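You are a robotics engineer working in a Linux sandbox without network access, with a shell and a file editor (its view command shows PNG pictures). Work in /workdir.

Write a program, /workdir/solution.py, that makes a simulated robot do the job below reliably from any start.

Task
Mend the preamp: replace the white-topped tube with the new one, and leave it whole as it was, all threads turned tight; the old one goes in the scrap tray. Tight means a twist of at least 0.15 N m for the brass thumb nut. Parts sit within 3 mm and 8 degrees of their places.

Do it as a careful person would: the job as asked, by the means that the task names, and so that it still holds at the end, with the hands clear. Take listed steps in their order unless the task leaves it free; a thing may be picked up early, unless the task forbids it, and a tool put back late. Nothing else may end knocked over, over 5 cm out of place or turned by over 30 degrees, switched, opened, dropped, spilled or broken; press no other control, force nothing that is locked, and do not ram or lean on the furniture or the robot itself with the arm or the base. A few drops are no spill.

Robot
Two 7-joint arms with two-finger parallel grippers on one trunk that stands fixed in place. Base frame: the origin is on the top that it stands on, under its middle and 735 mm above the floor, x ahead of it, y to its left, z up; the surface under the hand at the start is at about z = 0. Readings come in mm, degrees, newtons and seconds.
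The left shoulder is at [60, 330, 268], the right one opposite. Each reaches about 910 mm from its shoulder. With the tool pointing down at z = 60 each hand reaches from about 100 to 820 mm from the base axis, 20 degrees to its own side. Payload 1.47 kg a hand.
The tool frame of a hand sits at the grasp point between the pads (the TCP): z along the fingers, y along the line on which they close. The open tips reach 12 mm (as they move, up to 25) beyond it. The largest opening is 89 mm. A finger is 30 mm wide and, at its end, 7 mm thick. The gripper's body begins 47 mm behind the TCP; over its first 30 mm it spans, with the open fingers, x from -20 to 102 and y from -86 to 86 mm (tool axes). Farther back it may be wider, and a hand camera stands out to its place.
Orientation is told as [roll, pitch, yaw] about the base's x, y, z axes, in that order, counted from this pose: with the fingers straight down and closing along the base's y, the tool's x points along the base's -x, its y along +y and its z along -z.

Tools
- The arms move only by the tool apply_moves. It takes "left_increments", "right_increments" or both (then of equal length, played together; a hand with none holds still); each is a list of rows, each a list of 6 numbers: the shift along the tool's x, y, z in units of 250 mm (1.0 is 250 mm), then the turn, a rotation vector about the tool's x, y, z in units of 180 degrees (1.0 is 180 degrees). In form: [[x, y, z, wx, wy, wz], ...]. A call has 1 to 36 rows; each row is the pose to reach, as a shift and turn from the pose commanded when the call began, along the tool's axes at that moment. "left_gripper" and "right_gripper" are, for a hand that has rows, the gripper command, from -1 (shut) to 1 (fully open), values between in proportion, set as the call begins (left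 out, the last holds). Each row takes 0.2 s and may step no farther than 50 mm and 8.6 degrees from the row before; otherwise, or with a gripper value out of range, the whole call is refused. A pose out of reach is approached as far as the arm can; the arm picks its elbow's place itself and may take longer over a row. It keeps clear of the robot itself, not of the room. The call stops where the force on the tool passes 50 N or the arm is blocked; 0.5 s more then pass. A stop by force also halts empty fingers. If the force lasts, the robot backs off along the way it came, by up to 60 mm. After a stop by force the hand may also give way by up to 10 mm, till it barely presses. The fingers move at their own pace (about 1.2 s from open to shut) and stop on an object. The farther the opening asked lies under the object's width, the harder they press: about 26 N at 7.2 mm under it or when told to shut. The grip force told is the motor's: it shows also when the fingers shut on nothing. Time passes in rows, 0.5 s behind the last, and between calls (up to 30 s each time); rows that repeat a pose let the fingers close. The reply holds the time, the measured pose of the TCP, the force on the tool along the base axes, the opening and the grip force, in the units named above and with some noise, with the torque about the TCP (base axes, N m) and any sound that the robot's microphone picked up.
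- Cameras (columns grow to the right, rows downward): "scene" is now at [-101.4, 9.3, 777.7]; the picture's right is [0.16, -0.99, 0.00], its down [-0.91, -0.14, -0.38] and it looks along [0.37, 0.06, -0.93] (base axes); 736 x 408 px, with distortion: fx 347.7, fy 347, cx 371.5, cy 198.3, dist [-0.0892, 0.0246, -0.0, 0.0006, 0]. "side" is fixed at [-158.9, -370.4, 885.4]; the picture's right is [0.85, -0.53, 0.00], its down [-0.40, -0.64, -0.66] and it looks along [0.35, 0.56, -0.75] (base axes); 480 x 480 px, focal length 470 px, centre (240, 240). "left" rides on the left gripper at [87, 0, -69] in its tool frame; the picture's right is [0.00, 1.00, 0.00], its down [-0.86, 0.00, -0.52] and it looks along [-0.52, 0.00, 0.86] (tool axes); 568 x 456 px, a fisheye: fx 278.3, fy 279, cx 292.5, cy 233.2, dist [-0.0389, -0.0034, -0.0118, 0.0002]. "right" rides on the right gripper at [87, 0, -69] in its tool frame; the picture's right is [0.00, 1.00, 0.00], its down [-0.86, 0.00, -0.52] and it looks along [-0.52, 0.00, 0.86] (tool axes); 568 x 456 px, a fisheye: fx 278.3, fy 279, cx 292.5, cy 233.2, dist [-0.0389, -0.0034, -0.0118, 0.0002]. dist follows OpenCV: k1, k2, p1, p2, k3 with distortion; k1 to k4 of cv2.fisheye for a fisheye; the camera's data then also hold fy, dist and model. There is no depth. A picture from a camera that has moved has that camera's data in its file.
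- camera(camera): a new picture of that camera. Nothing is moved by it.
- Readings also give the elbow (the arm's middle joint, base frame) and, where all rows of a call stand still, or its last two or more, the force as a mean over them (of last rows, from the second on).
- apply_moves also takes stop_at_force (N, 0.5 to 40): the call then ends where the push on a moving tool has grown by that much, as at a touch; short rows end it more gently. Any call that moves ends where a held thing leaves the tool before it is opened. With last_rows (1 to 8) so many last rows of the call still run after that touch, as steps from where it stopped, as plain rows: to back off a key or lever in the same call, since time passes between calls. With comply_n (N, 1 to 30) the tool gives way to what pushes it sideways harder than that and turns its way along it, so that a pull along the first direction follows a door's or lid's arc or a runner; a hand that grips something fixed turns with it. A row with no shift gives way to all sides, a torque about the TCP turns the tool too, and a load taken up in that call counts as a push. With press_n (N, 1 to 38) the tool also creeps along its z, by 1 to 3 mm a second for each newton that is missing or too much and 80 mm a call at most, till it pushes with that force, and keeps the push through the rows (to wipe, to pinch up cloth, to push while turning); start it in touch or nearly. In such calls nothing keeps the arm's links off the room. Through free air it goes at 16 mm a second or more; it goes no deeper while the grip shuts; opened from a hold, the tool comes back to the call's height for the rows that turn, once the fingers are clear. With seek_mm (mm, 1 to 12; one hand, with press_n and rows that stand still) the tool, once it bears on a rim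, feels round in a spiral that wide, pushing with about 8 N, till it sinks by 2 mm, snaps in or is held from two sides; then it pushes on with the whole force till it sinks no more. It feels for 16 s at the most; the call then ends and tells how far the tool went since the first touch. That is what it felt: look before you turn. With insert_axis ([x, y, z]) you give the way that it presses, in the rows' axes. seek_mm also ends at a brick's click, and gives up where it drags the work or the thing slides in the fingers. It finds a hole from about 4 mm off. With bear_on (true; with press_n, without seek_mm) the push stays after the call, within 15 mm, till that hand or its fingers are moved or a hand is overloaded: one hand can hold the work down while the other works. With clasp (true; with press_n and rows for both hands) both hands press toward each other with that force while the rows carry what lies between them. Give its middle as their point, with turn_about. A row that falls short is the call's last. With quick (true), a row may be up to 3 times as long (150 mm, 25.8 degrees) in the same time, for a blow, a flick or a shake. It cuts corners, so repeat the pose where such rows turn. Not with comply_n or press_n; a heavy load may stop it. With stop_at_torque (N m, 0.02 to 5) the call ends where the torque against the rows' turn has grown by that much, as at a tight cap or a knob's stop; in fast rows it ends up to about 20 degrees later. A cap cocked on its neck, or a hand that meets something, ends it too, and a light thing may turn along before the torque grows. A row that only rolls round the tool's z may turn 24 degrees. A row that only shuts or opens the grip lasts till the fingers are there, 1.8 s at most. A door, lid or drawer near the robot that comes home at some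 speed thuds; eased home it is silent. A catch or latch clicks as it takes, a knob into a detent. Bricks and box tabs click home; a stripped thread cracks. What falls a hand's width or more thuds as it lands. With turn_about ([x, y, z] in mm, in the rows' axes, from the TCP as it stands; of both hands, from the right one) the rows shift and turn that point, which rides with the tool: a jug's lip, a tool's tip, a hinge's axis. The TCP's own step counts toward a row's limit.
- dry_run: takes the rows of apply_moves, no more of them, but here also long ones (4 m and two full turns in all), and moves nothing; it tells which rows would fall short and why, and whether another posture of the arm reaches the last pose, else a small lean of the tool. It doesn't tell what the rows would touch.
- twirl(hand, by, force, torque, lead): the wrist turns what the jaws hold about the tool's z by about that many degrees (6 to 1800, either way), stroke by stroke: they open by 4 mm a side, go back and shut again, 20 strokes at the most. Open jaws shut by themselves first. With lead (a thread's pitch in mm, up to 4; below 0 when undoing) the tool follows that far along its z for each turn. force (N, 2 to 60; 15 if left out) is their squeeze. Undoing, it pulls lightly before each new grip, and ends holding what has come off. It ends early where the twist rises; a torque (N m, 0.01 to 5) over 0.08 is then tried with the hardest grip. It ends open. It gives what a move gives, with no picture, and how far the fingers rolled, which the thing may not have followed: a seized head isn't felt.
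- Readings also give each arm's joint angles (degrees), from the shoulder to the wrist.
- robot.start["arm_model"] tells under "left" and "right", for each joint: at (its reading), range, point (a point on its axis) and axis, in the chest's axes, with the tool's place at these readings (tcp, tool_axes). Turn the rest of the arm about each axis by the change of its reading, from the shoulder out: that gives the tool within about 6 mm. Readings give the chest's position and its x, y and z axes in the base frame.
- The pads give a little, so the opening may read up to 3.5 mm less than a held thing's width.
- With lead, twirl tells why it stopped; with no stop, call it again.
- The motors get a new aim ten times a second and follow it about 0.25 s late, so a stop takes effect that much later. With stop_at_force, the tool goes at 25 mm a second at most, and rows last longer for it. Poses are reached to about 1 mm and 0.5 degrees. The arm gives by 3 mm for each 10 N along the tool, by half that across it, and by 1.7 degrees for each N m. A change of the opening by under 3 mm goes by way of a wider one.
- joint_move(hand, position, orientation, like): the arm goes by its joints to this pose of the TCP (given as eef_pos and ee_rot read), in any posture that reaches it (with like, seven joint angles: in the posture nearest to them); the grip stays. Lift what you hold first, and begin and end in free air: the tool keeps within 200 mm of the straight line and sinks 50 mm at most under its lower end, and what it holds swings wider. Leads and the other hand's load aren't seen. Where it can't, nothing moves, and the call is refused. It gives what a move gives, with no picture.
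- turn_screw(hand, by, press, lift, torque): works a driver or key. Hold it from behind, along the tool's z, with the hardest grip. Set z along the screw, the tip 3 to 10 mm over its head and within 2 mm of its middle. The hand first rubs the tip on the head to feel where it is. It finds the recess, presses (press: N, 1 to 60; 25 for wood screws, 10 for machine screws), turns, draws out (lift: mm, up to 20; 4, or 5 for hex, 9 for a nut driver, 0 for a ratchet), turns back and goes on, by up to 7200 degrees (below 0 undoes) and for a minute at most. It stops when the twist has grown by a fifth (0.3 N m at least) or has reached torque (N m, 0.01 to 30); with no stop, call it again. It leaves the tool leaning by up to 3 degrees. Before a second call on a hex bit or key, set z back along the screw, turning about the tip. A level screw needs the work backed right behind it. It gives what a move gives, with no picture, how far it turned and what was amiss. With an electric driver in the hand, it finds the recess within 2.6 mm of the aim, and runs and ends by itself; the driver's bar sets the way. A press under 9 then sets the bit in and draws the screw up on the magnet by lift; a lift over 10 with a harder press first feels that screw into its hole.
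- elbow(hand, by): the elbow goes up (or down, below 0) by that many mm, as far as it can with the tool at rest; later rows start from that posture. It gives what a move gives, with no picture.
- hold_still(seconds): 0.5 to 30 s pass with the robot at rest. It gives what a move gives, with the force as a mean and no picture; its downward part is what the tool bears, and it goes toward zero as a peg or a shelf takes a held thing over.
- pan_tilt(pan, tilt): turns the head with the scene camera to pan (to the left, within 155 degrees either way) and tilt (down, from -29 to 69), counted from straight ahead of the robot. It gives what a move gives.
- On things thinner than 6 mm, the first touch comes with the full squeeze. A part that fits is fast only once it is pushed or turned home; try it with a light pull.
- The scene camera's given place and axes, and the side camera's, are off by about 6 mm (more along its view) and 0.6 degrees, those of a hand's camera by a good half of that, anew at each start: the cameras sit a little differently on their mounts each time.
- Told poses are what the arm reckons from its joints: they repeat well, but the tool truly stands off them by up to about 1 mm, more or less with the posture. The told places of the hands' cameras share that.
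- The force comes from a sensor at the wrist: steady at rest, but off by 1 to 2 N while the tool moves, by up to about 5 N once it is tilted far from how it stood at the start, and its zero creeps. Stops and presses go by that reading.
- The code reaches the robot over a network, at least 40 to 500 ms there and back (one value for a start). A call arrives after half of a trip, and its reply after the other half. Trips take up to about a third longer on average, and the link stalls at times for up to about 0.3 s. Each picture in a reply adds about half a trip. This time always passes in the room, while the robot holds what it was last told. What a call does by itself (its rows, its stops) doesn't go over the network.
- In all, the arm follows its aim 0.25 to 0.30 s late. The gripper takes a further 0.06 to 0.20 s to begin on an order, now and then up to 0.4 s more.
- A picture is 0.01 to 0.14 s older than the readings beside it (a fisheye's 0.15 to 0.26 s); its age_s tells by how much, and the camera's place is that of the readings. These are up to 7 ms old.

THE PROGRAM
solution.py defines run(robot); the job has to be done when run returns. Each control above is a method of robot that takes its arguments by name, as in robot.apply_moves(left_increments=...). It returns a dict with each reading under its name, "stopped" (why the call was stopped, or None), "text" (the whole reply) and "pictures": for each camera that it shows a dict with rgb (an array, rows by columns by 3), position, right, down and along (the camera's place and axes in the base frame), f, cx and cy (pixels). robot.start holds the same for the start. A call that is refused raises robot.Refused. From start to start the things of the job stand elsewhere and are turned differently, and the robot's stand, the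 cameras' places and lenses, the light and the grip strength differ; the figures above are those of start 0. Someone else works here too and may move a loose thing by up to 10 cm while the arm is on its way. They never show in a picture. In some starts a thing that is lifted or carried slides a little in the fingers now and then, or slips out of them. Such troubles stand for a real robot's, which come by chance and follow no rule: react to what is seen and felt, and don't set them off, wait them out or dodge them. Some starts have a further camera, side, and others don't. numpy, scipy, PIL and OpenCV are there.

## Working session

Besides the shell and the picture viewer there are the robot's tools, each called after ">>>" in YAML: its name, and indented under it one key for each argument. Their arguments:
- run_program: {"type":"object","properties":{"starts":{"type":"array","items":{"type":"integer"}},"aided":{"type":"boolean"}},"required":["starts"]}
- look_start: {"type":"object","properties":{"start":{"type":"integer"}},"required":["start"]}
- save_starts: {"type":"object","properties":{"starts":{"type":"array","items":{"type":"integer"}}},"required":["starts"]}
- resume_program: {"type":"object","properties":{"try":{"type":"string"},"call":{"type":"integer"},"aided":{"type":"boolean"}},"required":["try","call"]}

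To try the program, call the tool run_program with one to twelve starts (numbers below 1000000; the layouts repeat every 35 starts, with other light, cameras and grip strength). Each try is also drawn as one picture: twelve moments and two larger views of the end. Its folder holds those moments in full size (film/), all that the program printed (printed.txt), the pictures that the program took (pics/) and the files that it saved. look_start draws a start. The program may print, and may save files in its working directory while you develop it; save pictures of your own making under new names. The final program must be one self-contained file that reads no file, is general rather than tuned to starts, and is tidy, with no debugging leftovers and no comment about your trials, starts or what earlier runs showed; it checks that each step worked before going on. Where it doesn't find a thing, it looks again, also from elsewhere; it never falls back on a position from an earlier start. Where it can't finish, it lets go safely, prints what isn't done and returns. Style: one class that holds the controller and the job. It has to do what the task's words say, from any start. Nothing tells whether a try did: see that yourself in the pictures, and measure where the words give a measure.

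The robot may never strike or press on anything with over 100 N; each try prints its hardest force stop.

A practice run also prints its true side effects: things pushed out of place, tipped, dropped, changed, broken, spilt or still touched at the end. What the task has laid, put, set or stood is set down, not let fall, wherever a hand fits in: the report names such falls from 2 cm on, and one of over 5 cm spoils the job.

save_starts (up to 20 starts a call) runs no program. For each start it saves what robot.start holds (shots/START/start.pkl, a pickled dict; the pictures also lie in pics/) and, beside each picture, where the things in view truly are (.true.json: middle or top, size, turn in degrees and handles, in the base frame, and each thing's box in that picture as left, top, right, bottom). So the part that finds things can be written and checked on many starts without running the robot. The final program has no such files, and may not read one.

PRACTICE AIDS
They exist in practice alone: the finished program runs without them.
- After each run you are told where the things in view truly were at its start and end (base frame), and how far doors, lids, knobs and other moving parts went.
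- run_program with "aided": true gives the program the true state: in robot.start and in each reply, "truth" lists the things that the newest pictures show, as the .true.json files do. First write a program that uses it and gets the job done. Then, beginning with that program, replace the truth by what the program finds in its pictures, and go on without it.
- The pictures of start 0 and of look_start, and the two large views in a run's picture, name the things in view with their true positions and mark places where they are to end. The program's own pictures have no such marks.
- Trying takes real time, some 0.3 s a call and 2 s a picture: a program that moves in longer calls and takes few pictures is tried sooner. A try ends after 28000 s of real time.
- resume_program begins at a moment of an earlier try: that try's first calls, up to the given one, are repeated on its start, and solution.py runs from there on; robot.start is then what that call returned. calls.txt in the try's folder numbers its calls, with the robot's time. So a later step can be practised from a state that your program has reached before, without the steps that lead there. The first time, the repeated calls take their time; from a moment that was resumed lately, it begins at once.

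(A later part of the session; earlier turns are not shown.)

```bash
cd /workdir && sed -n 1,400p src/c_job.py
```

```text
# ---------------------------------------------------------------------------------- the job

class PreampRepair:
    """Drives one arm at a time, keeps track of where things are, and does the job.

    A step that finds something amiss raises RuntimeError. It is then begun again, from a new look.
    """

    def __init__(self, robot):
        self.robot, self.readings = robot, dict(robot.start)
        self.models = {hand: Record(chest=np.array(robot.start["chest position"], float),
                                    **{key: np.array(value, float) for key, value in told.items()})
                       for hand, told in robot.start["arm_model"].items()}
        self.mounts = {hand: np.zeros(6) for hand in HANDS}
        self.hand = self.aim = self.held = None
        self.preamp = self.board = self.socket = None
        # What is on the preamp, with its v; which tube is the old one is settled on sight.
        self.fitted = {"cage": 0, "left nut": STUD_V, "right nut": -STUD_V,
                       "old tube": -SOCKET_V, "other tube": SOCKET_V}
        self.loose = {}  # the solids of things that lie about
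        self.last_seen = {}
        self.first_looks = [self.view(*item) for item in robot.start["pictures"].items()]

    def run(self):
        steps = [("find the preamp and the tray", self.survey),
                 ("stand the new tube ready", self.ready_tube),
                 ("take off the left nut", partial(self.remove_nut, "left nut")),
                 ("take off the right nut", partial(self.remove_nut, "right nut")),
                 ("take off the cage", self.remove_cage),
                 ("put the old tube in the tray", self.scrap_tube),
                 ("fit the new tube", self.fit_tube),
                 ("put the cage back", self.fit_cage),
                 ("tighten the right nut", partial(self.fit_nut, "right nut", -STUD_V)),
                 ("tighten the left nut", partial(self.fit_nut, "left nut", STUD_V)),
                 ("move the hands clear", self.withdraw)]
        for done, (words, step) in enumerate(steps):
            if not any(self.attempt(words, step) or self.recover() for _ in range(5)):
                self.attempt("move the hands clear", self.withdraw)
                print("Not done:", "; ".join(words for words, _ in steps[done:-1] or steps[-1:]))
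                return
        print("The preamp is mended.")

    def attempt(self, words, step):
        try:
            step()
        except (RuntimeError, self.robot.Refused) as trouble:
            print(f"Trying to {words}: {trouble}")
            return False
        return True

    def recover(self):
        """Leaves the hand empty and in free air."""
        if self.held:
            self.attempt(f"set the {self.held.name} down", self.set_aside)
        if self.hand and not self.held:
            self.attempt("draw back", self.release)

    # ------------------------------------------------------------------------------ moving

    def call(self, control, **arguments):
        reply = getattr(self.robot, control)(**arguments)
        self.readings.update(reply)
        return reply

    def reading(self, name, hand=None):
        return np.array(self.readings[f"{hand or self.hand}_{name}"], float)

    def measured(self, hand=None):
        turn = Rotation.from_euler("xyz", self.reading("ee_rot", hand), degrees=True).as_matrix()
        return pose(self.reading("eef_pos", hand), turn @ downward(0),
                    float(self.reading("grip_width", hand)))

    def increments(self, rows):
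        return {f"{self.hand}_increments": (np.array(rows) / ROW_UNITS).tolist()}

    def rows_to(self, path):
        return [np.r_[(goal.position - self.aim.position) @ self.aim.tool,
                      turn_between(self.aim.tool, goal.tool)] for goal in path]

    def play(self, rows, **options):
        """Plays rows of mm and degrees, and tells whether something stopped them."""
        reply = self.call("apply_moves", **self.increments(rows), **options)
        if reply["stopped"] or "press_n" in options:
            self.aim = self.measured()
        else:
            self.aim = pose(self.aim.position + self.aim.tool @ rows[-1][:3],
                            self.aim.tool @ turned(rows[-1][3:], 1))
        if self.held and self.reading("grip_width") < self.held.width - 5:
            name, self.held = self.held.name, None
            self.last_seen[name] = self.aim.position * [1, 1, 0] + [0, 0, 30]
            raise RuntimeError(f"the {name} slipped out")
        return bool(reply["stopped"])

    def follow(self, *path, pace=45, **options):
        """Goes through poses in straight steps, and tells whether something stopped the hand."""
        steps = []
        for a, b in zip((self.aim,) + path, path):
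            count = int(max(np.linalg.norm(b.position - a.position) / pace,
                            np.linalg.norm(turn_between(a.tool, b.tool)) / 7.5)) + 1
            steps += [between(a, b, (i + 1) / count) for i in range(count)]
        return any(self.play(self.rows_to(steps[i:i + 22]), **options) for i in range(0, len(steps), 22))

    def move(self, *path, **options):
        """A move through free air, which has to arrive."""
        if self.follow(*path, path[-1], **options):
            raise RuntimeError(f"the hand was stopped ({self.readings['stopped']})")
        now = self.measured()
        if (np.linalg.norm(now.position - self.aim.position) > 6
                or np.linalg.norm(turn_between(now.tool, self.aim.tool)) > 4):
            self.aim = now
            raise RuntimeError("the arm fell short")
        self.aim = between(self.aim, now, 0.5)

    def grip(self, opening):
        self.play(np.zeros((1, 6)), **{f"{self.hand}_gripper": 2 * opening / WIDE_OPEN - 1})

    def shut_on(self, name, width):
        self.grip(0)
        if abs(self.reading("grip_width") - width) > 3.5:
            raise RuntimeError(f"the fingers missed the {name}")

    def twist(self, angle, lead=0, pace=22.5, **options):
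        """Rolls the hand, clockwise from above, and sinks it by lead for each full turn."""
        shares = np.linspace(0, 1, int(np.ceil(abs(angle) / pace)) + 1)[1:, None]
        return self.play(shares * [0, 0, lead * angle / 360, 0, 0, angle], **options)

    def swing_to(self, hand, angles):
        goal = arm_at(self.models[hand], angles)
        turn = Rotation.from_matrix(goal.tool @ downward(0)).as_euler("xyz", degrees=True)
        self.call("joint_move", hand=hand, position=goal.position.tolist(), orientation=turn.tolist(),
                  like=list(angles))
        if np.linalg.norm(self.measured(hand).position - goal.position) > 30:
            raise RuntimeError(f"the {hand} arm didn't get out of the way")

    def use(self, hand):
        """Makes this hand the working one, with the other one parked."""
        if hand != self.hand:
            if self.hand:
                self.withdraw()
            self.hand, other = None, HANDS[1 - HANDS.index(hand)]
            self.swing_to(other, PARKED[other])
            self.swing_to(hand, READY[hand])
            self.hand, self.aim = hand, self.measured(hand)

    def withdraw(self):
        self.approach([arm_at(self.models[self.hand], READY[self.hand])], 0)

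    def solids(self, *without):
        """What stands on the table, as boxes with rounded corners."""
        preamp, board = self.preamp, self.board
        things = dict(self.loose)
        for name, v in self.fitted.items():
            point = self.on_preamp(v, 0)
            things[name] = (block(preamp, *CAGE, (CHASSIS, CAGE_TOP)) if name == "cage" else
                            post(point, 13, (CAGE_TOP, CAGE_TOP + NUT_HEIGHT)) if "nut" in name else
                            post(point, 15, (CHASSIS, CHASSIS + TUBE_LENGTH)))
        return ([solid for name, solid in things.items() if name not in without]
                + [block(preamp, *BODY, (MAT, CHASSIS)), block(preamp, *TRANSFORMER, (CHASSIS, 76)),
                   block(preamp, *CAPACITORS, (CHASSIS, 76), 12), block(preamp, *KNOBS, (MAT, 34))]
                + [post(self.on_preamp(v, 0), 4, (CHASSIS, CAGE_TOP)) for v in (STUD_V, -STUD_V)]
                + [post(ring, 20, (MAT, 24)) for ring in placed(board, RING_STANDS)]
                + [block(board, (140 + 40 * k, 400), (-330, 260), (0, 55 + 55 * k)) for k in range(5)]
                + [post(model.point[0], 63, (0, 330)) for model in self.models.values()]
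                + [block((0, 0, 0), (-55, 75), (-45, 45), (0, 130), 30), post((-25, 0), 40, (0, 700))])

    def on_preamp(self, v, z):
        return placed(self.preamp, [[0, v, z]])[0]

    def workable(self, goals, without=(), height=HOVER, load=None, hand=None):
        """Those poses that the hand can sink to from a height, the cheapest and roomiest first."""
        solids, model, rated = self.solids(*without), self.models[hand or self.hand], []
        for goal in goals:
            room = 12
            for lift in sorted({0, height / 2, height}):
                if room > 0:
                    room = min(room, hand_room(raised(goal, lift), solids, load))
            if room > 0:
                rated.append(pose(goal.position, goal.tool, goal.opening, goal.cost + 12 - room))
        for goal in sorted(rated, key=lambda goal: goal.cost):
            arms = (posture(model, raised(goal, lift)) for lift in {0, height})
            if all(arm.fits and arm_room(arm, solids) > 0 for arm in arms):
                yield goal

    def route(self, goal):
        """A clear way to a pose, over the things if need be; None if there is none."""
        model, solids, load = self.models[self.hand], self.solids(), self.held and self.held.points
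        opening = max(float(self.reading("grip_width")), 0 if self.held else goal.opening)

        def room(at):
            return min(hand_room(pose(at.position, at.tool, opening), solids, load), arm_room(at, solids))

        for height in (0, 140, 180, 220, 260, 300):
            ends = [raised(end, max(height - end.position[2], 0)) for end in (self.aim, goal)]
            a, b = (posture(model, end) for end in ends)
            count = int(max(np.abs(b.angles - a.angles).max() / 7,
                            np.linalg.norm(b.position - a.position) / 35))
            path = [arm_at(model, angles) for angles in np.linspace(a.angles, b.angles, count + 2)]
            need = min(15, min(room(a), room(b)) - 1) if height < 300 else 2
            if b.fits and need > 0 and min(map(room, path)) > need:
                return ends[:height > 0] + path[1:-1] + ends[1:] + [goal][:height > 0]
        return None

    def go_over(self, goals, height=HOVER):
        """Takes the hand to a height over the first of these poses that it can get to, if any."""
        for goal in islice(goals, 10):
            path = self.route(raised(goal, height))
            if path:
                sketch = path[:-2:len(path) // 30 + 1] + path[-2:] + [goal]
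                verdict = self.robot.dry_run(**self.increments(self.rows_to(sketch)))["text"]
                if "fall short" not in verdict:
                    if not self.held and abs(self.reading("grip_width") - goal.opening) > 3:
                        self.grip(goal.opening)
                    self.move(*path)
                    return goal
        return None

    def approach(self, goals, height=HOVER):
        if goal := self.go_over(goals, height):
            return goal
        raise RuntimeError("there is no clear way for the arm")

    def touch_down(self, goal, beyond=12):
        """Lowers the hand till it meets something, and tells how far over the goal that is."""
        if not self.follow(raised(goal, 7), pace=5, stop_at_force=5):
            self.follow(raised(goal, -beyond), pace=2, stop_at_force=4)
        return self.measured().position[2] - goal.position[2]

    def feel_into(self, goal, force):
        """Lowers what the hand holds onto its seat, and feels for the way in if it stands proud."""
        if self.touch_down(goal, 3) > 30:
            raise RuntimeError(f"something is in the way of the {self.held.name}")
        self.play(np.zeros((10, 6)), press_n=force, seek_mm=4)
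        return self.measured().position[2] - goal.position[2]

    def sink_to(self, goal):
        self.follow(goal, pace=5, stop_at_force=8)
        if self.measured().position[2] > goal.position[2] + 3:
            raise RuntimeError("the open fingers met something")

    def lift(self, name, points):
        """Lifts the thing that the fingers have shut on; points outline it where it stands."""
        grasp = self.measured()
        self.held = Record(name=name, width=grasp.opening, points=(points - grasp.position) @ grasp.tool)
        self.loose.pop(name, None)
        self.fitted.pop(name, None)
        start = self.aim
        self.move(raised(start, 16), pace=4)
        self.move(raised(start, HOVER), pace=20)

    def release(self):
        opening = float(self.reading("grip_width"))
        if self.held or self.reading("grasp_force") > 5:
            self.held = None
            self.grip(min(max(opening, 15) + 12, WIDE_OPEN))
        self.move(raised(self.aim, np.clip(260 - self.aim.position[2], 0, HOVER)), pace=20)

    # ------------------------------------------------------------------------------ seeing

    def view(self, camera, picture):
        view = make_view(picture)
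        if camera in HANDS:
            hand = self.measured(camera)
            view.tool = hand.tool
            remount(view, self.mounts[camera])
            blank_hand(view, hand)
        coarse = view.tones[::4, ::4]
        view.cast, view.level = np.nanmedian(tint(coarse)), np.nanpercentile(lightness(coarse), 60)
        return view

    def look(self, camera=None):
        camera = camera or self.hand
        if camera in HANDS:
            self.play(np.zeros((1, 6)))  # A picture is a little older than the readings.
        return self.view(camera, self.robot.camera(camera=camera)["pictures"][camera])

    def inspect(self, point, apart=90, stances=CLOSE_UP, without=()):
        """Pictures of a point from several sides, at least so many degrees apart."""
        solids, goals, chosen = self.solids(*without), [], []
        for cost, (back, height) in enumerate(stances):
            for side in range(0, 360, 15):
                goal = pose(point + heading(side) * back + UP * height, downward(side - 180), cost=4 * cost)
                if not hidden(solids, goal.position + goal.tool @ HAND_CAMERA, point):
                    goals.append(goal)
        while goal := next(self.workable(goals, height=0), None):
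            chosen.append(goal)
            goals = [other for other in goals
                     if np.linalg.norm(turn_between(goal.tool, other.tool)) > apart - 1]
        chosen.sort(key=lambda goal: posture(self.models[self.hand], goal).angles[6],
                    reverse=bool(self.reading("joint angles")[6] > 0))
        views = [self.look() for goal in chosen if self.go_over([goal], 0)]
        if not views:
            raise RuntimeError("there is no place to look from")
        return views

    def overview(self):
        return self.inspect(self.on_preamp(0, CAGE_TOP + NUT_HEIGHT + 2), stances=FROM_ABOVE)

    def calibrate(self, views):
        """Finds the preamp's place and the camera's seat on the hand that fit all views of the nuts."""
        tops, sightings = [[0, v, CAGE_TOP + NUT_HEIGHT] for v in (-STUD_V, STUD_V)], []
        for view in views:
            for k, guess in enumerate(placed(self.preamp, tops)):
                top, score = fit_nut([view], guess, (15, 15, 0))
                if score > 0.35:
                    sightings.append((view, k, project(view, top)))
        if min(sum(k == nut for _, k, _ in sightings) for nut in (0, 1)) < 2:
            self.first_looks += views
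            raise RuntimeError("the nuts don't show")

        def misfit(x):
            for view in views:
                remount(view, x[:6])
            nuts = placed(x[6:], tops)
            return np.concatenate([(project(view, nuts[k]) - pixel) / 0.7 for view, k, pixel in sightings]
                                  + [x[:3] / 3, x[3:6] / 0.3])

        def slopes(x):
            return np.stack([(misfit(x + step) - misfit(x - step)) / 0.1 for step in np.eye(9) * 0.05], 1)

        best = least_squares(misfit, np.r_[self.mounts[self.hand], self.preamp], slopes, loss="soft_l1").x
        if np.median(np.abs(misfit(best))) > 2:
            raise RuntimeError("the views of the nuts don't agree")
        self.mounts[self.hand], self.preamp = best[:6], best[6:]

    def check_preamp(self, views):
        """Follows the preamp, should it have been pushed."""
        solids = [solid for solid in self.solids() if solid.top > CHASSIS + 1]
        caged = "cage" in self.fitted

        def score(places, gap):
            return preamp_score(views, places, gap, caged, solids)

        place, value = fit_place(score, self.preamp, (8, 8, 3))
        if value < 0.25:
            place, value = fit_place(score, self.preamp, (110, 110, 30))
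        if value < 0.25:
            raise RuntimeError("the preamp doesn't show")
        self.preamp = place

    def floor(self, points):
        """The height of what a loose thing would rest on at these points."""
        floors = [block(self.board, *BOARD, (0, MAT)), block(self.preamp, *BODY, (0, CHASSIS))]
        if "cage" in self.fitted:
            floors.append(block(self.preamp, *CAGE, (0, CAGE_TOP)))
        heights = [solid.top * (beside(solid, points) < 0) for solid in floors]
        for name, solid in self.loose.items():
            if name in ("cage", "tray"):
                heights.append((solid.top if name == "cage" else TRAY_FLOOR) * (beside(solid, points) < 0))
        return np.max(heights, 0)

    def spot(self, name, views, around, reach):
        """The named loose thing, if the views show it within reach of a point; else None."""
        self.loose.pop(name, None)
        solids = self.solids(name, "tray")
        if name == "tray":
            found = spot_tray(views, around, reach)
        elif name == "cage":
            found = spot_cage(views, around, reach, self.preamp[2], self.floor)
        elif "nut" in name:
            found = spot_nut(views, around, reach, self.floor, solids)
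        else:
            found = spot_tube(views, around, reach, self.floor, solids)
        if found:
            self.loose[name], self.last_seen[name] = found.solid, found.centre
        return found

    def find(self, name, apart=120):
        """Looks at a loose thing from near by: where it was last, else wherever it shows from above."""
        for _ in range(4):
            point = self.last_seen.get(name)
            if point is not None:
                self.use(self.hand_for(name, point))
                views = self.inspect(point, apart, without=[name])
                found = self.spot(name, views, point, 25) or self.spot(name, views, point, 140)
                if found and np.linalg.norm((found.centre - point)[:2]) < 35:
                    found.views = views
                    return found
                if found:
                    continue
            for hand in HANDS:
                self.use(hand)
                if self.spot(name, self.overview(), self.board, 520):
                    break
            else:
                break
        raise RuntimeError(f"the {name} isn't to be seen")

    def hand_for(self, name, point):
        far = np.linalg.norm((point - self.models["right"].point[0])[:2]) > 620
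        return "left" if far and "tube" in name else "right"

    # ------------------------------------------------------------------------------ carrying

    def spots_on_mat(self, name):
        """Where a thing may wait on the free end of the mat, its own place first."""
        others = grid(np.arange(-35, 106, 20), np.arange(-215, -134, 20)).reshape(-1, 2)
        spots = sorted([WAITING[name], *others], key=lambda spot: np.hypot(*(spot - np.array(WAITING[name]))))
        return placed(self.board, np.c_[spots, np.full(len(spots), MAT)])

    def drops(self, name, tool, load, spots, hand=None):
```

```bash
cd /workdir && sed -n 401,739p src/c_job.py; cat src/debug.py; cat off.py; cat lg.sh; cat build.py
```

```text
        """Workable poses that stand a load, upright with the tool like this, on one of the spots."""
        points = load @ tool.T
        foot = np.r_[points[:, :2].mean(0), points[:, 2].min()]
        turns = [0] if name == "cage" else np.arange(-180, 180, 15)
        opening = 75 if name == "cage" else 42
        rate = 0.1 if "tube" in name and np.ptp(points[:, 2]) < TUBE_LENGTH / 2 else 0.01
        return chain.from_iterable(
            self.workable([pose(spot - turned(UP, turn) @ foot, turned(UP, turn) @ tool, opening, rate * abs(turn))
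                           for turn in turns], [name, "tray"], load=load, hand=hand) for spot in spots)

    def set_aside(self):
        """Stands what the hand holds on the mat."""
        self.move(raised(self.aim, np.clip(CAGE_TOP + 110 - self.aim.position[2], 0, 20)), pace=10)
        name, tool = self.held.name, self.held.upright if "tube" in self.held.name else self.aim.tool
        self.put(self.approach(self.drops(name, tool, self.held.points, self.spots_on_mat(name))))

    def put(self, goal):
        name = self.held.name
        if not -11 < self.touch_down(goal) < 25:
            raise RuntimeError(f"the {name} didn't meet the ground where it should")
        points = self.aim.position + self.held.points @ self.aim.tool.T
        self.last_seen[name] = (points.min(0) + points.max(0)) / 2
        self.loose[name] = block((0, 0, 0), *np.c_[points.min(0), points.max(0)], 12 * (name != "cage"))
        self.release()

    def take_tube(self, name, tube, grasp, righting=np.eye(3)):
        """Sees that a tube is still under the hand, and lifts it; righting is the turn to give it later."""
        _, score = fit_tube([self.look()], tube, (2, 2, 0), self.solids(name, "tray"))
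        if score < 0.12:
            raise RuntimeError(f"the {name} isn't where it was")
        self.sink_to(grasp)
        self.shut_on(name, 27)
        self.lift(name, tube_shape(tube.centre, tube.axis))
        self.held.upright = righting @ grasp.tool

    def carrying_grasps(self, name, tube, spots, hand, righting):
        shape = tube_shape(tube.centre, tube.axis)
        grasps = [grasp for grasp in tube_grasps(tube) if (righting @ grasp.tool)[2, 2] < -0.45]
        for grasp in self.workable(grasps, [name, "tray"], hand=hand):
            load = (shape - grasp.position) @ grasp.tool
            if any(self.drops(name, righting @ grasp.tool, load, spots[:4], hand)):
                yield grasp

    def fetch_tube(self, name, tube, spots):
        """Lifts a tube so that it can be stood on one of the spots, or else be laid there."""
        rightings = [(0, aligning(tube.axis, UP))]
        if tube.axis[2] < 1:
            way = bearing(tube.axis)
            rightings.append((14, turned(UP, LYING_WAY - way) @ aligning(tube.axis, heading(way))))
        plans = []
        for extra, righting in rightings:
            for hand in HANDS[:1 if name in self.fitted else 2]:
                if best := next(self.carrying_grasps(name, tube, spots, hand, righting), None):
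                    plans.append((best.cost + extra + 2 * (hand != self.hand), hand, righting))
        for _, hand, righting in sorted(plans, key=lambda plan: plan[0]):
            self.use(hand)
            if grasp := self.go_over(self.carrying_grasps(name, tube, spots, hand, righting)):
                return self.take_tube(name, tube, grasp, righting)
        raise RuntimeError(f"neither hand can get at the {name}")

    # ------------------------------------------------------------------------------ the steps

    def survey(self):
        self.preamp, score = caged_preamp(self.first_looks)
        self.board = self.preamp
        if score < 0.4:
            for hand in HANDS:
                self.use(hand)
                self.first_looks += [self.look(), self.look("scene")]
            raise RuntimeError("the preamp doesn't show")
        views = []
        for hand in ("left", "right"):
            self.use(hand)
            overview = self.overview()
            self.calibrate(overview)
            views += overview
        solids = self.solids()
        self.board, _ = fit_place(lambda places, gap: outline_score(
            views, places, BOARD, MAT, greyness, gap, solids), self.preamp, (8, 8, 2))
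        self.spot("tray", views, self.board, 700)
        self.spot("new tube", views, self.board, 520)
        if "tray" not in self.loose:
            self.find("tray")

    def ready_tube(self):
        """Gets the new tube to stand on the free end of the mat, and returns it."""
        name = "new tube"
        for _ in range(4):
            tube, spots = self.find(name, 90), self.spots_on_mat(name)
            if tube.axis[2] == 1 and np.linalg.norm((spots - tube.centre)[:, :2], axis=1).min() < 15:
                if "cage" not in self.fitted or np.linalg.norm((spots[0] - tube.centre)[:2]) < 25:
                    return tube
            self.fetch_tube(name, tube, spots)
            self.set_aside()
        raise RuntimeError("the new tube won't stay standing")

    def grip_nut_on_stud(self, name, v, turn):
        """Centres the hand on a nut by two opposite views, and shuts it at one end of a stroke.

        Returns the height of the nut's top. A stroke is half a turn, with the camera off the left arm.
        """
        self.use("right")
        guess = self.on_preamp(v, CAGE_TOP + NUT_HEIGHT + 3)
        middle = bearing(guess - self.models["right"].point[0]) - 230
        views = []
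        for yaw in (middle - turn / 2, middle + turn / 2):
            self.approach([pose(guess + UP * 55, downward(yaw), 45)], 0)
            views.append(self.look())
        top, score = fit_nut(views, guess, (12, 12, 6))
        if score < 0.35:
            self.check_preamp(self.overview())
            raise RuntimeError(f"the {name} isn't on its stud")
        grasp = pose(top + UP * (NUT_HOLD - NUT_HEIGHT + 0.5), downward(middle + turn / 2))
        self.move(raised(grasp, 30))
        self.sink_to(grasp)
        self.shut_on(name, 24)
        return top[2]

    def regrip(self, name, angle):
        self.grip(34)
        self.twist(angle)
        idle = self.reading("moment")[2]
        self.shut_on(name, 24)
        return idle

    def remove_nut(self, name):
        if name not in self.fitted:
            self.take_nut(name)
            return self.set_aside()
        top = self.grip_nut_on_stud(name, self.fitted[name], -180)
        for stroke in range(4 * THREAD_TURNS):
            self.twist(-180, PITCH)
            if (stroke + 1) / 2 * PITCH + top - CAGE_TOP - NUT_HEIGHT > THREAD_TURNS * PITCH:
                start = self.aim
                if not self.follow(raised(start, 5), pace=1, stop_at_force=5):
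                    self.lift(name, self.nut_points())
                    return self.set_aside()
                self.follow(start)
            self.regrip(name, 180)
        raise RuntimeError(f"the {name} doesn't come off")

    def nut_points(self):
        """The outline of a nut that the fingers hold from above."""
        return self.measured().position + [0, 0, -NUT_HOLD] + np.vstack(
            [NUT_RADIUS * heading(np.arange(0, 360, 45)) + UP * z for z in (0, NUT_HEIGHT)])

    def take_nut(self, name):
        nut = self.find(name)
        grasp = self.approach(self.workable(
            [pose(nut.centre + UP * (NUT_HOLD - NUT_HEIGHT), downward(yaw), 40) for yaw in range(0, 360, 15)],
            [name]))
        top, score = fit_nut([self.look()], nut.centre, (3, 3, 0))
        if score < 0.3:
            raise RuntimeError(f"the {name} isn't where it was")
        self.sink_to(shifted(grasp, (top - nut.centre) / 2))
        self.shut_on(name, 24)
        self.lift(name, self.nut_points())

    def take_cage(self, place, top):
        grasp = self.approach([pose((*place[:2], top - CAGE_HEIGHT + CAGE_HOLD), downward(place[2] - 90), 78)])
        view = self.look()
        if cage_score([view], [place], top, 2)[0] < 0.3:
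            raise RuntimeError("the cage isn't where it was")
        self.sink_to(grasp)
        self.shut_on("cage", 56)
        self.lift("cage", placed(place, shell(*CAGE, (top - CAGE_HEIGHT, top), spacing=14)))
        self.move(raised(grasp, CAGE_HEIGHT + 35), pace=20)

    def take_loose_cage(self):
        cage = self.find("cage")
        self.take_cage(cage.place, cage.centre[2])

    def remove_cage(self):
        if "cage" in self.fitted:
            self.check_preamp(self.inspect(self.on_preamp(0, CAGE_TOP + 2), 120, FROM_ABOVE))
            self.take_cage(self.preamp, CAGE_TOP)
        elif "cage" not in self.loose:
            self.take_loose_cage()
        if self.held:
            self.set_aside()

    def fitted_tube(self, v):
        return Record(centre=self.on_preamp(v, CHASSIS + 1 + TUBE_LENGTH / 2), axis=UP)

    def inspect_open_preamp(self):
        views = self.inspect(self.on_preamp(0, STUD_TOP), 90, FROM_ABOVE)
        self.check_preamp(views)
        return views

    def scrap_tube(self):
        name = "old tube"
        if name in self.fitted:
            views = self.inspect_open_preamp()
            white = {v: whiteness(views, self.fitted_tube(v)) for v in (-SOCKET_V, SOCKET_V)}
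            if not np.ptp(list(white.values())) > 0.15:
                raise RuntimeError("neither tube's top is plainly white")
            self.socket = max(white, key=white.get)
            self.fitted.update({name: self.socket, "other tube": -self.socket})
            tube = self.fitted_tube(self.socket)
        else:
            tube = self.find(name, 90)
            if beside(self.find("tray").solid, tube.centre) < -5:
                return
        self.fetch_tube(name, tube, self.spots_in_tray())
        for _ in range(3):
            expected = self.last_seen["tray"]
            goal = self.approach(self.drops(name, self.held.upright, self.held.points, self.spots_in_tray()))
            tray = self.spot("tray", [self.look()], expected, 160)
            if tray is None:
                self.set_aside()
                raise RuntimeError("the tray isn't where it was")
            if np.linalg.norm(tray.centre - expected) < 8:
                break
        self.put(goal)
        tube = self.spot(name, self.inspect(self.last_seen[name], 120, without=[name, "tray"]),
                         self.last_seen[name], 110)
        if tube and beside(self.loose["tray"], tube.centre) > -5:
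            raise RuntimeError("the old tube is beside the tray")

    def spots_in_tray(self):
        tray = self.loose["tray"]
        spots = grid([-30, -15, 0, 15, 30], [0], [TRAY_FLOOR - tray.middle[2]]).reshape(-1, 3)
        return tray.middle + spots[np.argsort(np.abs(spots[:, 0]))] @ tray.axes.T

    def fit_tube(self):
        if "new tube" not in self.fitted:
            self.insert_tube()
        for _ in range(4):
            views, tube = self.inspect_open_preamp(), self.fitted_tube(self.socket)
            solids = self.solids("new tube")
            tube.centre, score = fit_tube(views, tube, (2, 2, 0), solids)
            mark = mark_bearing(views, tube, solids)
            if score < 0.2 or mark is None:
                raise RuntimeError("the new tube doesn't show in its socket")
            askew = wrapped(mark - self.preamp[2] - 180)
            if abs(askew) < 4:
                return
            self.sink_to(self.approach(
                [pose(self.on_preamp(self.socket, CHASSIS + 1 + TUBE_HOLD), downward(self.preamp[2] + askew - 90), 42)]))
            self.shut_on("new tube", 27)
            self.twist(askew, pace=3, stop_at_torque=0.15)
            self.release()
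        raise RuntimeError("the new tube sits askew")

    def insert_tube(self):
        name = "new tube"
        tube = self.ready_tube()
        solids = self.solids(name)
        mark = mark_bearing(tube.views, tube, solids)
        if mark is None:
            mark = mark_bearing(self.inspect(tube.centre, 45, without=[name]), tube, solids)
        if mark is None:
            raise RuntimeError("the new tube's red mark doesn't show")
        hold = tube.centre + UP * (TUBE_HOLD - TUBE_LENGTH / 2)
        grasp = self.approach(self.workable(
            [pose(hold, downward(mark - 180 + turn), 45, cost) for turn, cost in FITTING_TURNS], [name]))
        self.take_tube(name, tube, grasp)
        seat = self.on_preamp(self.socket, CHASSIS + 1 + TUBE_HOLD)
        goal = pose(seat, turned(UP, self.preamp[2] + 180 - mark) @ grasp.tool, 27)
        self.approach([goal], 100)
        hand, view = self.measured(), self.look()
        tube = Record(centre=hand.position - UP * (TUBE_HOLD - TUBE_LENGTH / 2), axis=UP)
        tube.centre, score = fit_tube([view], tube, (3, 3, 3))
        mark = mark_bearing([view], tube)
        if score < 0.15 or mark is None:
            raise RuntimeError("the new tube has shifted in the fingers")
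        turn = turned(UP, wrapped(self.preamp[2] + 180 - mark))
        goal = pose(self.fitted_tube(self.socket).centre + turn @ (hand.position - tube.centre), turn @ hand.tool)
        self.move(raised(goal, 100))
        if self.feel_into(goal, 20) > 4:
            raise RuntimeError("the new tube's pins don't go in")
        start = self.aim
        if not self.follow(raised(start, 7), pace=1, stop_at_force=3):
            raise RuntimeError("the new tube isn't fast in its socket")
        self.play(np.zeros((5, 6)), press_n=15)
        self.fitted[name] = self.socket
        self.release()

    def fit_cage(self):
        if "cage" not in self.fitted:
            self.take_loose_cage()
            goal = pose(self.on_preamp(0, CHASSIS + CAGE_HOLD), downward(self.preamp[2] - 90))
            self.approach([goal], CAGE_HEIGHT + 35)
            hand, view = self.measured(), self.look()
            top = hand.position[2] - CAGE_HOLD + CAGE_HEIGHT
            place, score = climb(lambda places: cage_score([view], places, top, 1),
                                 (*hand.position[:2], self.preamp[2]), (0, 6, 0), 4, 4)
            if score > 0.3:
                goal = shifted(goal, np.r_[hand.position[:2] - place[:2], 0])
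                self.move(raised(goal, CAGE_HEIGHT + 35))
            if self.touch_down(raised(goal, STUD_TOP - CAGE_TOP), 0) > 20:
                self.move(raised(goal, CAGE_HEIGHT + 35), pace=10)
                raise RuntimeError("the cage doesn't go over the tubes")
            if self.feel_into(goal, 8) > 6:
                self.move(raised(goal, CAGE_HEIGHT + 35), pace=10)
                raise RuntimeError("the cage doesn't go over its studs")
            self.fitted["cage"] = 0
            self.release()
        self.check_preamp(self.inspect(self.on_preamp(0, CAGE_TOP + 2), 120, FROM_ABOVE))

    def fit_nut(self, name, v):
        if name not in self.fitted:
            self.take_nut(name)
            seat = self.on_preamp(v, CAGE_TOP + THREAD_TURNS * PITCH + NUT_HOLD)
            goal = self.approach([pose(seat, downward(self.preamp[2] - 180))], 40)
            if self.feel_into(goal, 5) > 3:
                raise RuntimeError(f"the {name} doesn't go over its stud")
            self.fitted[name] = v
            self.release()
        self.grip_nut_on_stud(name, v, 180)
        idle = []
        for _ in range(4 * THREAD_TURNS):
            if self.twist(180, PITCH, 15, stop_at_torque=0.12) and self.turn_tight(np.mean(idle or [0])):
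                break
            middle = bearing(self.aim.position - self.models["right"].point[0]) - 230
            idle.append(self.regrip(name, -((middle + 90 - bearing(-self.aim.tool[:, 0]) + 45) % 360 - 45)))
        else:
            raise RuntimeError(f"the {name} doesn't get tight")
        height = self.measured().position[2]
        self.release()

    def turn_tight(self, idle):
        """Turns on in small steps till the nut holds against the twist asked for."""
        for _ in range(12):
            twists = [self.reading("moment")[2]]
            for _ in range(3):
                self.play(np.zeros((1, 6)))
                twists.append(self.reading("moment")[2])
            twist = np.mean(twists) - idle
            if twist > TIGHT:
                return True
            if twist < 0.05:
                return False
            self.twist(np.clip((TIGHT + 0.03 - twist) / 0.0125, 2, 6), pace=2)
        return False


def run(robot):
    PreampRepair(robot).run()
import pickle,time,os
np.set_printoptions(precision=1,suppress=True,linewidth=220)
LOG=open('log.txt','w',buffering=1)
def log(*a): print(*a,file=LOG)
class Spy:
    def __init__(s,r): s.r=r;s.start=r.start;s.Refused=r.Refused;s.n=0;s.job=None;s.truth=None
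    def __getattr__(s,name):
        def f(**kw):
            s.n+=1
            try: rep=getattr(s.r,name)(**kw)
            except s.Refused as e: log(s.n,name,'REFUSED',e);raise
            h=kw.get('hand') or s.job.hand
            if rep.get('truth'): s.truth=rep['truth']
            if name=='dry_run':
                if 'fall short' in rep['text']: log(s.n,'dry',rep['text'][:230])
            elif name=='camera':
                j=s.job;p=dict(rep['pictures'][kw['camera']]);p['state']={k:v for k,v in j.readings.items() if k not in('pictures','text','arm_model','truth')};p['truth']=rep.get('truth');p['job']=state(j)
                pickle.dump(p,open(f'v{s.n:04d}.pkl','wb'));log(s.n,'PIC',kw['camera'])
            else:
                o={k.split('_',1)[-1] if 'gripper' in k else k:(round(v,2) if np.isscalar(v) and not isinstance(v,str) else len(v)) for k,v in kw.items() if k not in('position','orientation','hand','like')}
                n=o.pop(h+'_increments','J');snd=[l for l in rep['text'].split('\n') if 'heard' in l]
                log(s.n,f"t{rep['time']:.0f}",h[0],n,o or '',np.array(rep[h+'_eef_pos']),np.array(rep[h+'_ee_rot']).round(),'F',np.array(rep[h+'_force']),'Mz',rep[h+'_moment'][2],'w',rep[h+'_grip_width'],'q',np.round(rep[h+'_joint angles']).astype(int),('STOP '+rep['stopped'][:110]) if rep['stopped'] else '',*snd)
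            return rep
        return f
KEYS=('mounts','hand','aim','held','preamp','board','socket','fitted','loose','last_seen')
def state(j): return {k:getattr(j,k) for k in KEYS}
def brief(x):
    if isinstance(x,Record): return '{'+' '.join(f'{k}={np.round(v,2).tolist()}' for k,v in vars(x).items() if k in('centre','axis','score','place'))+'}'
    if isinstance(x,tuple): return ' '.join(map(brief,x))
    return str(x if x is None else np.round(x,2).tolist())
def traced(name):
    f=globals()[name]
    def g(*a,**k):
        traced.depth+=1
        try: r=f(*a,**k)
        finally: traced.depth-=1
        if traced.depth==0: log('   =',name,brief(r))
        return r
    globals()[name]=g
traced.depth=0
for _n in('fit_nut','fit_tube','fit_place','spot_tube','spot_nut','spot_cage','spot_tray','whiteness','mark_bearing','caged_preamp'): traced(_n)
def run(robot):
    spy=Spy(robot);skip=[]
    if RESUME:
        saved=pickle.load(open(RESUME,'rb'));spy.start={**saved['start'],**robot.start,'pictures':{}};spy.n=saved['n'];skip=saved['done']
    job=spy.job=PreampRepair(spy)
    if RESUME: vars(job).update(saved['job'])
    done=list(skip);attempt=job.attempt
    def logged(words,step):
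        if words in skip: return True
        log('##',words,'after call',spy.n,time.strftime('%H:%M:%S'),'preamp',job.preamp)
        pickle.dump(dict(job=state(job),n=spy.n,done=done,start={k:v for k,v in spy.start.items() if k!='pictures'}),open(f's{spy.n:04d}.pkl','wb'))
        def told():
            try: step()
            except RuntimeError as e: log('!!',e);raise
        ok=attempt(words,told)
        if ok and 'draw back' not in words and not words.endswith(' down'): done.append(words)
        if spy.truth: log('   truth',[(t['name'][:9],*t.get('centre',t.get('top')),t.get('yaw'),t.get('tilt')) for t in spy.truth if 'shirt' not in t['name'] and 'leaf' not in t['name']].__repr__().replace('.0','').replace("'",''))
        return ok
    job.attempt=logged
    job.run()
"offline helpers on top of job.py"
import pickle,glob,json,time,numpy as np,cv2
from job import *
np.set_printoptions(precision=2,suppress=True,linewidth=200)
class Fake:
    class Refused(Exception): pass
    def __init__(s,start): s.start=start
def fresh(s): return PreampRepair(Fake(pickle.load(open(f'/workdir/shots/{s%35}/start.pkl','rb'))))
def load(j,f,hand='right'):
    p=pickle.load(open(f,'rb'));j.readings.update(p['state']);v=j.view(hand,p);v.rgb=p['rgb'];v.truth=p.get('truth');v.hand=j.measured(hand) if hand in HANDS else None;return v
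def truth(s):
    T={}
    for f in glob.glob(f'/workdir/shots/{s%35}/pics/*.true.json'):
        for t in json.load(open(f))['things']: T[(t['name'],str(t.get('centre',t.get('top'))))]=t
    return list(T.values())
def get(T,name): return [t for t in T if t['name']==name]
S12=[0,1,2,6,10,11,13,18,19,22,24,34]
def surveyed(s):
    j=fresh(s);j.preamp,_=caged_preamp(j.first_looks);j.hand='right'
    V=[load(j,f'/workdir/runs/014_start{s}/R{k}.pkl') for k in range(5)];j.board=j.preamp;j.calibrate(V);j.board=j.preamp
    return j,V
def crop(v,P,lines=(),size=60,k=4,gain=1):
    u,w=project(v,np.array(P,float));M=np.array([[k,0,size*k/2-k*u],[0,k,size*k/2-k*w]],float)
    im=cv2.warpAffine(np.clip(v.rgb[:,:,::-1]*float(gain),0,255).astype(np.uint8),M,(int(size*k),int(size*k)),flags=cv2.INTER_CUBIC)
    for L in lines:
        for q in project(v,np.array(L,float).reshape(-1,3))@M[:,:2].T+M[:,2]:
            if np.isfinite(q).all() and abs(q).max()<1e4: cv2.circle(im,(int(round(q[0])),int(round(q[1]))),1,(0,255,0),-1)
    return im
def sheet(ims,cols,f='/workdir/v/m.png'):
    ims=list(ims)+[ims[0]*0]*(-len(ims)%cols)
    cv2.imwrite(f,np.vstack([np.hstack(ims[i:i+cols]) for i in range(0,len(ims),cols)]))

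def vload(run,n,j=None):
    f=f'/workdir/runs/{run}/v{n:04d}.pkl'
    if j is None:
        j=PreampRepair(Fake({**pickle.load(open('/workdir/shots/0/start.pkl','rb')),'pictures':{}}));vars(j).update(pickle.load(open(f,'rb'))['job'])
    return j,load(j,f,j.hand)
def vlist(run,a,b): return [n for n in sorted(int(f[-8:-4]) for f in glob.glob(f'/workdir/runs/{run}/v*.pkl')) if a<=n<=b]
#!/bin/bash
# lg.sh RUN FROM TO : compact log lines between call numbers
awk -v a=$2 -v b=$3 '{if($1~/^[0-9]+$/)n=$1} n>=a&&n<=b' runs/$1/log.txt | grep -v ' PIC \|   truth' | sed 's/\[ */[/g; s/  */ /g; s/\. / /g; s/\.\]/]/g' | sed 's/ q \[.*\] \(STOP\|heard\|$\)/ \1/' | cut -c1-${4:-170}
import sys
parts=[open(f'/workdir/src/{n}.py').read().rstrip('\n')+'\n' for n in('a_head','a_robot','b_see','c_job')]
code='\n\n'.join(parts)
open('/workdir/job.py','w').write(code)
if len(sys.argv)>1 and sys.argv[1]=='clean': open('/workdir/solution.py','w').write(code)
elif len(sys.argv)>1: open('/workdir/solution.py','w').write(code+'\n\nRESUME=%r\n'%(sys.argv[2] if len(sys.argv)>2 else None)+open('/workdir/src/debug.py').read())
```

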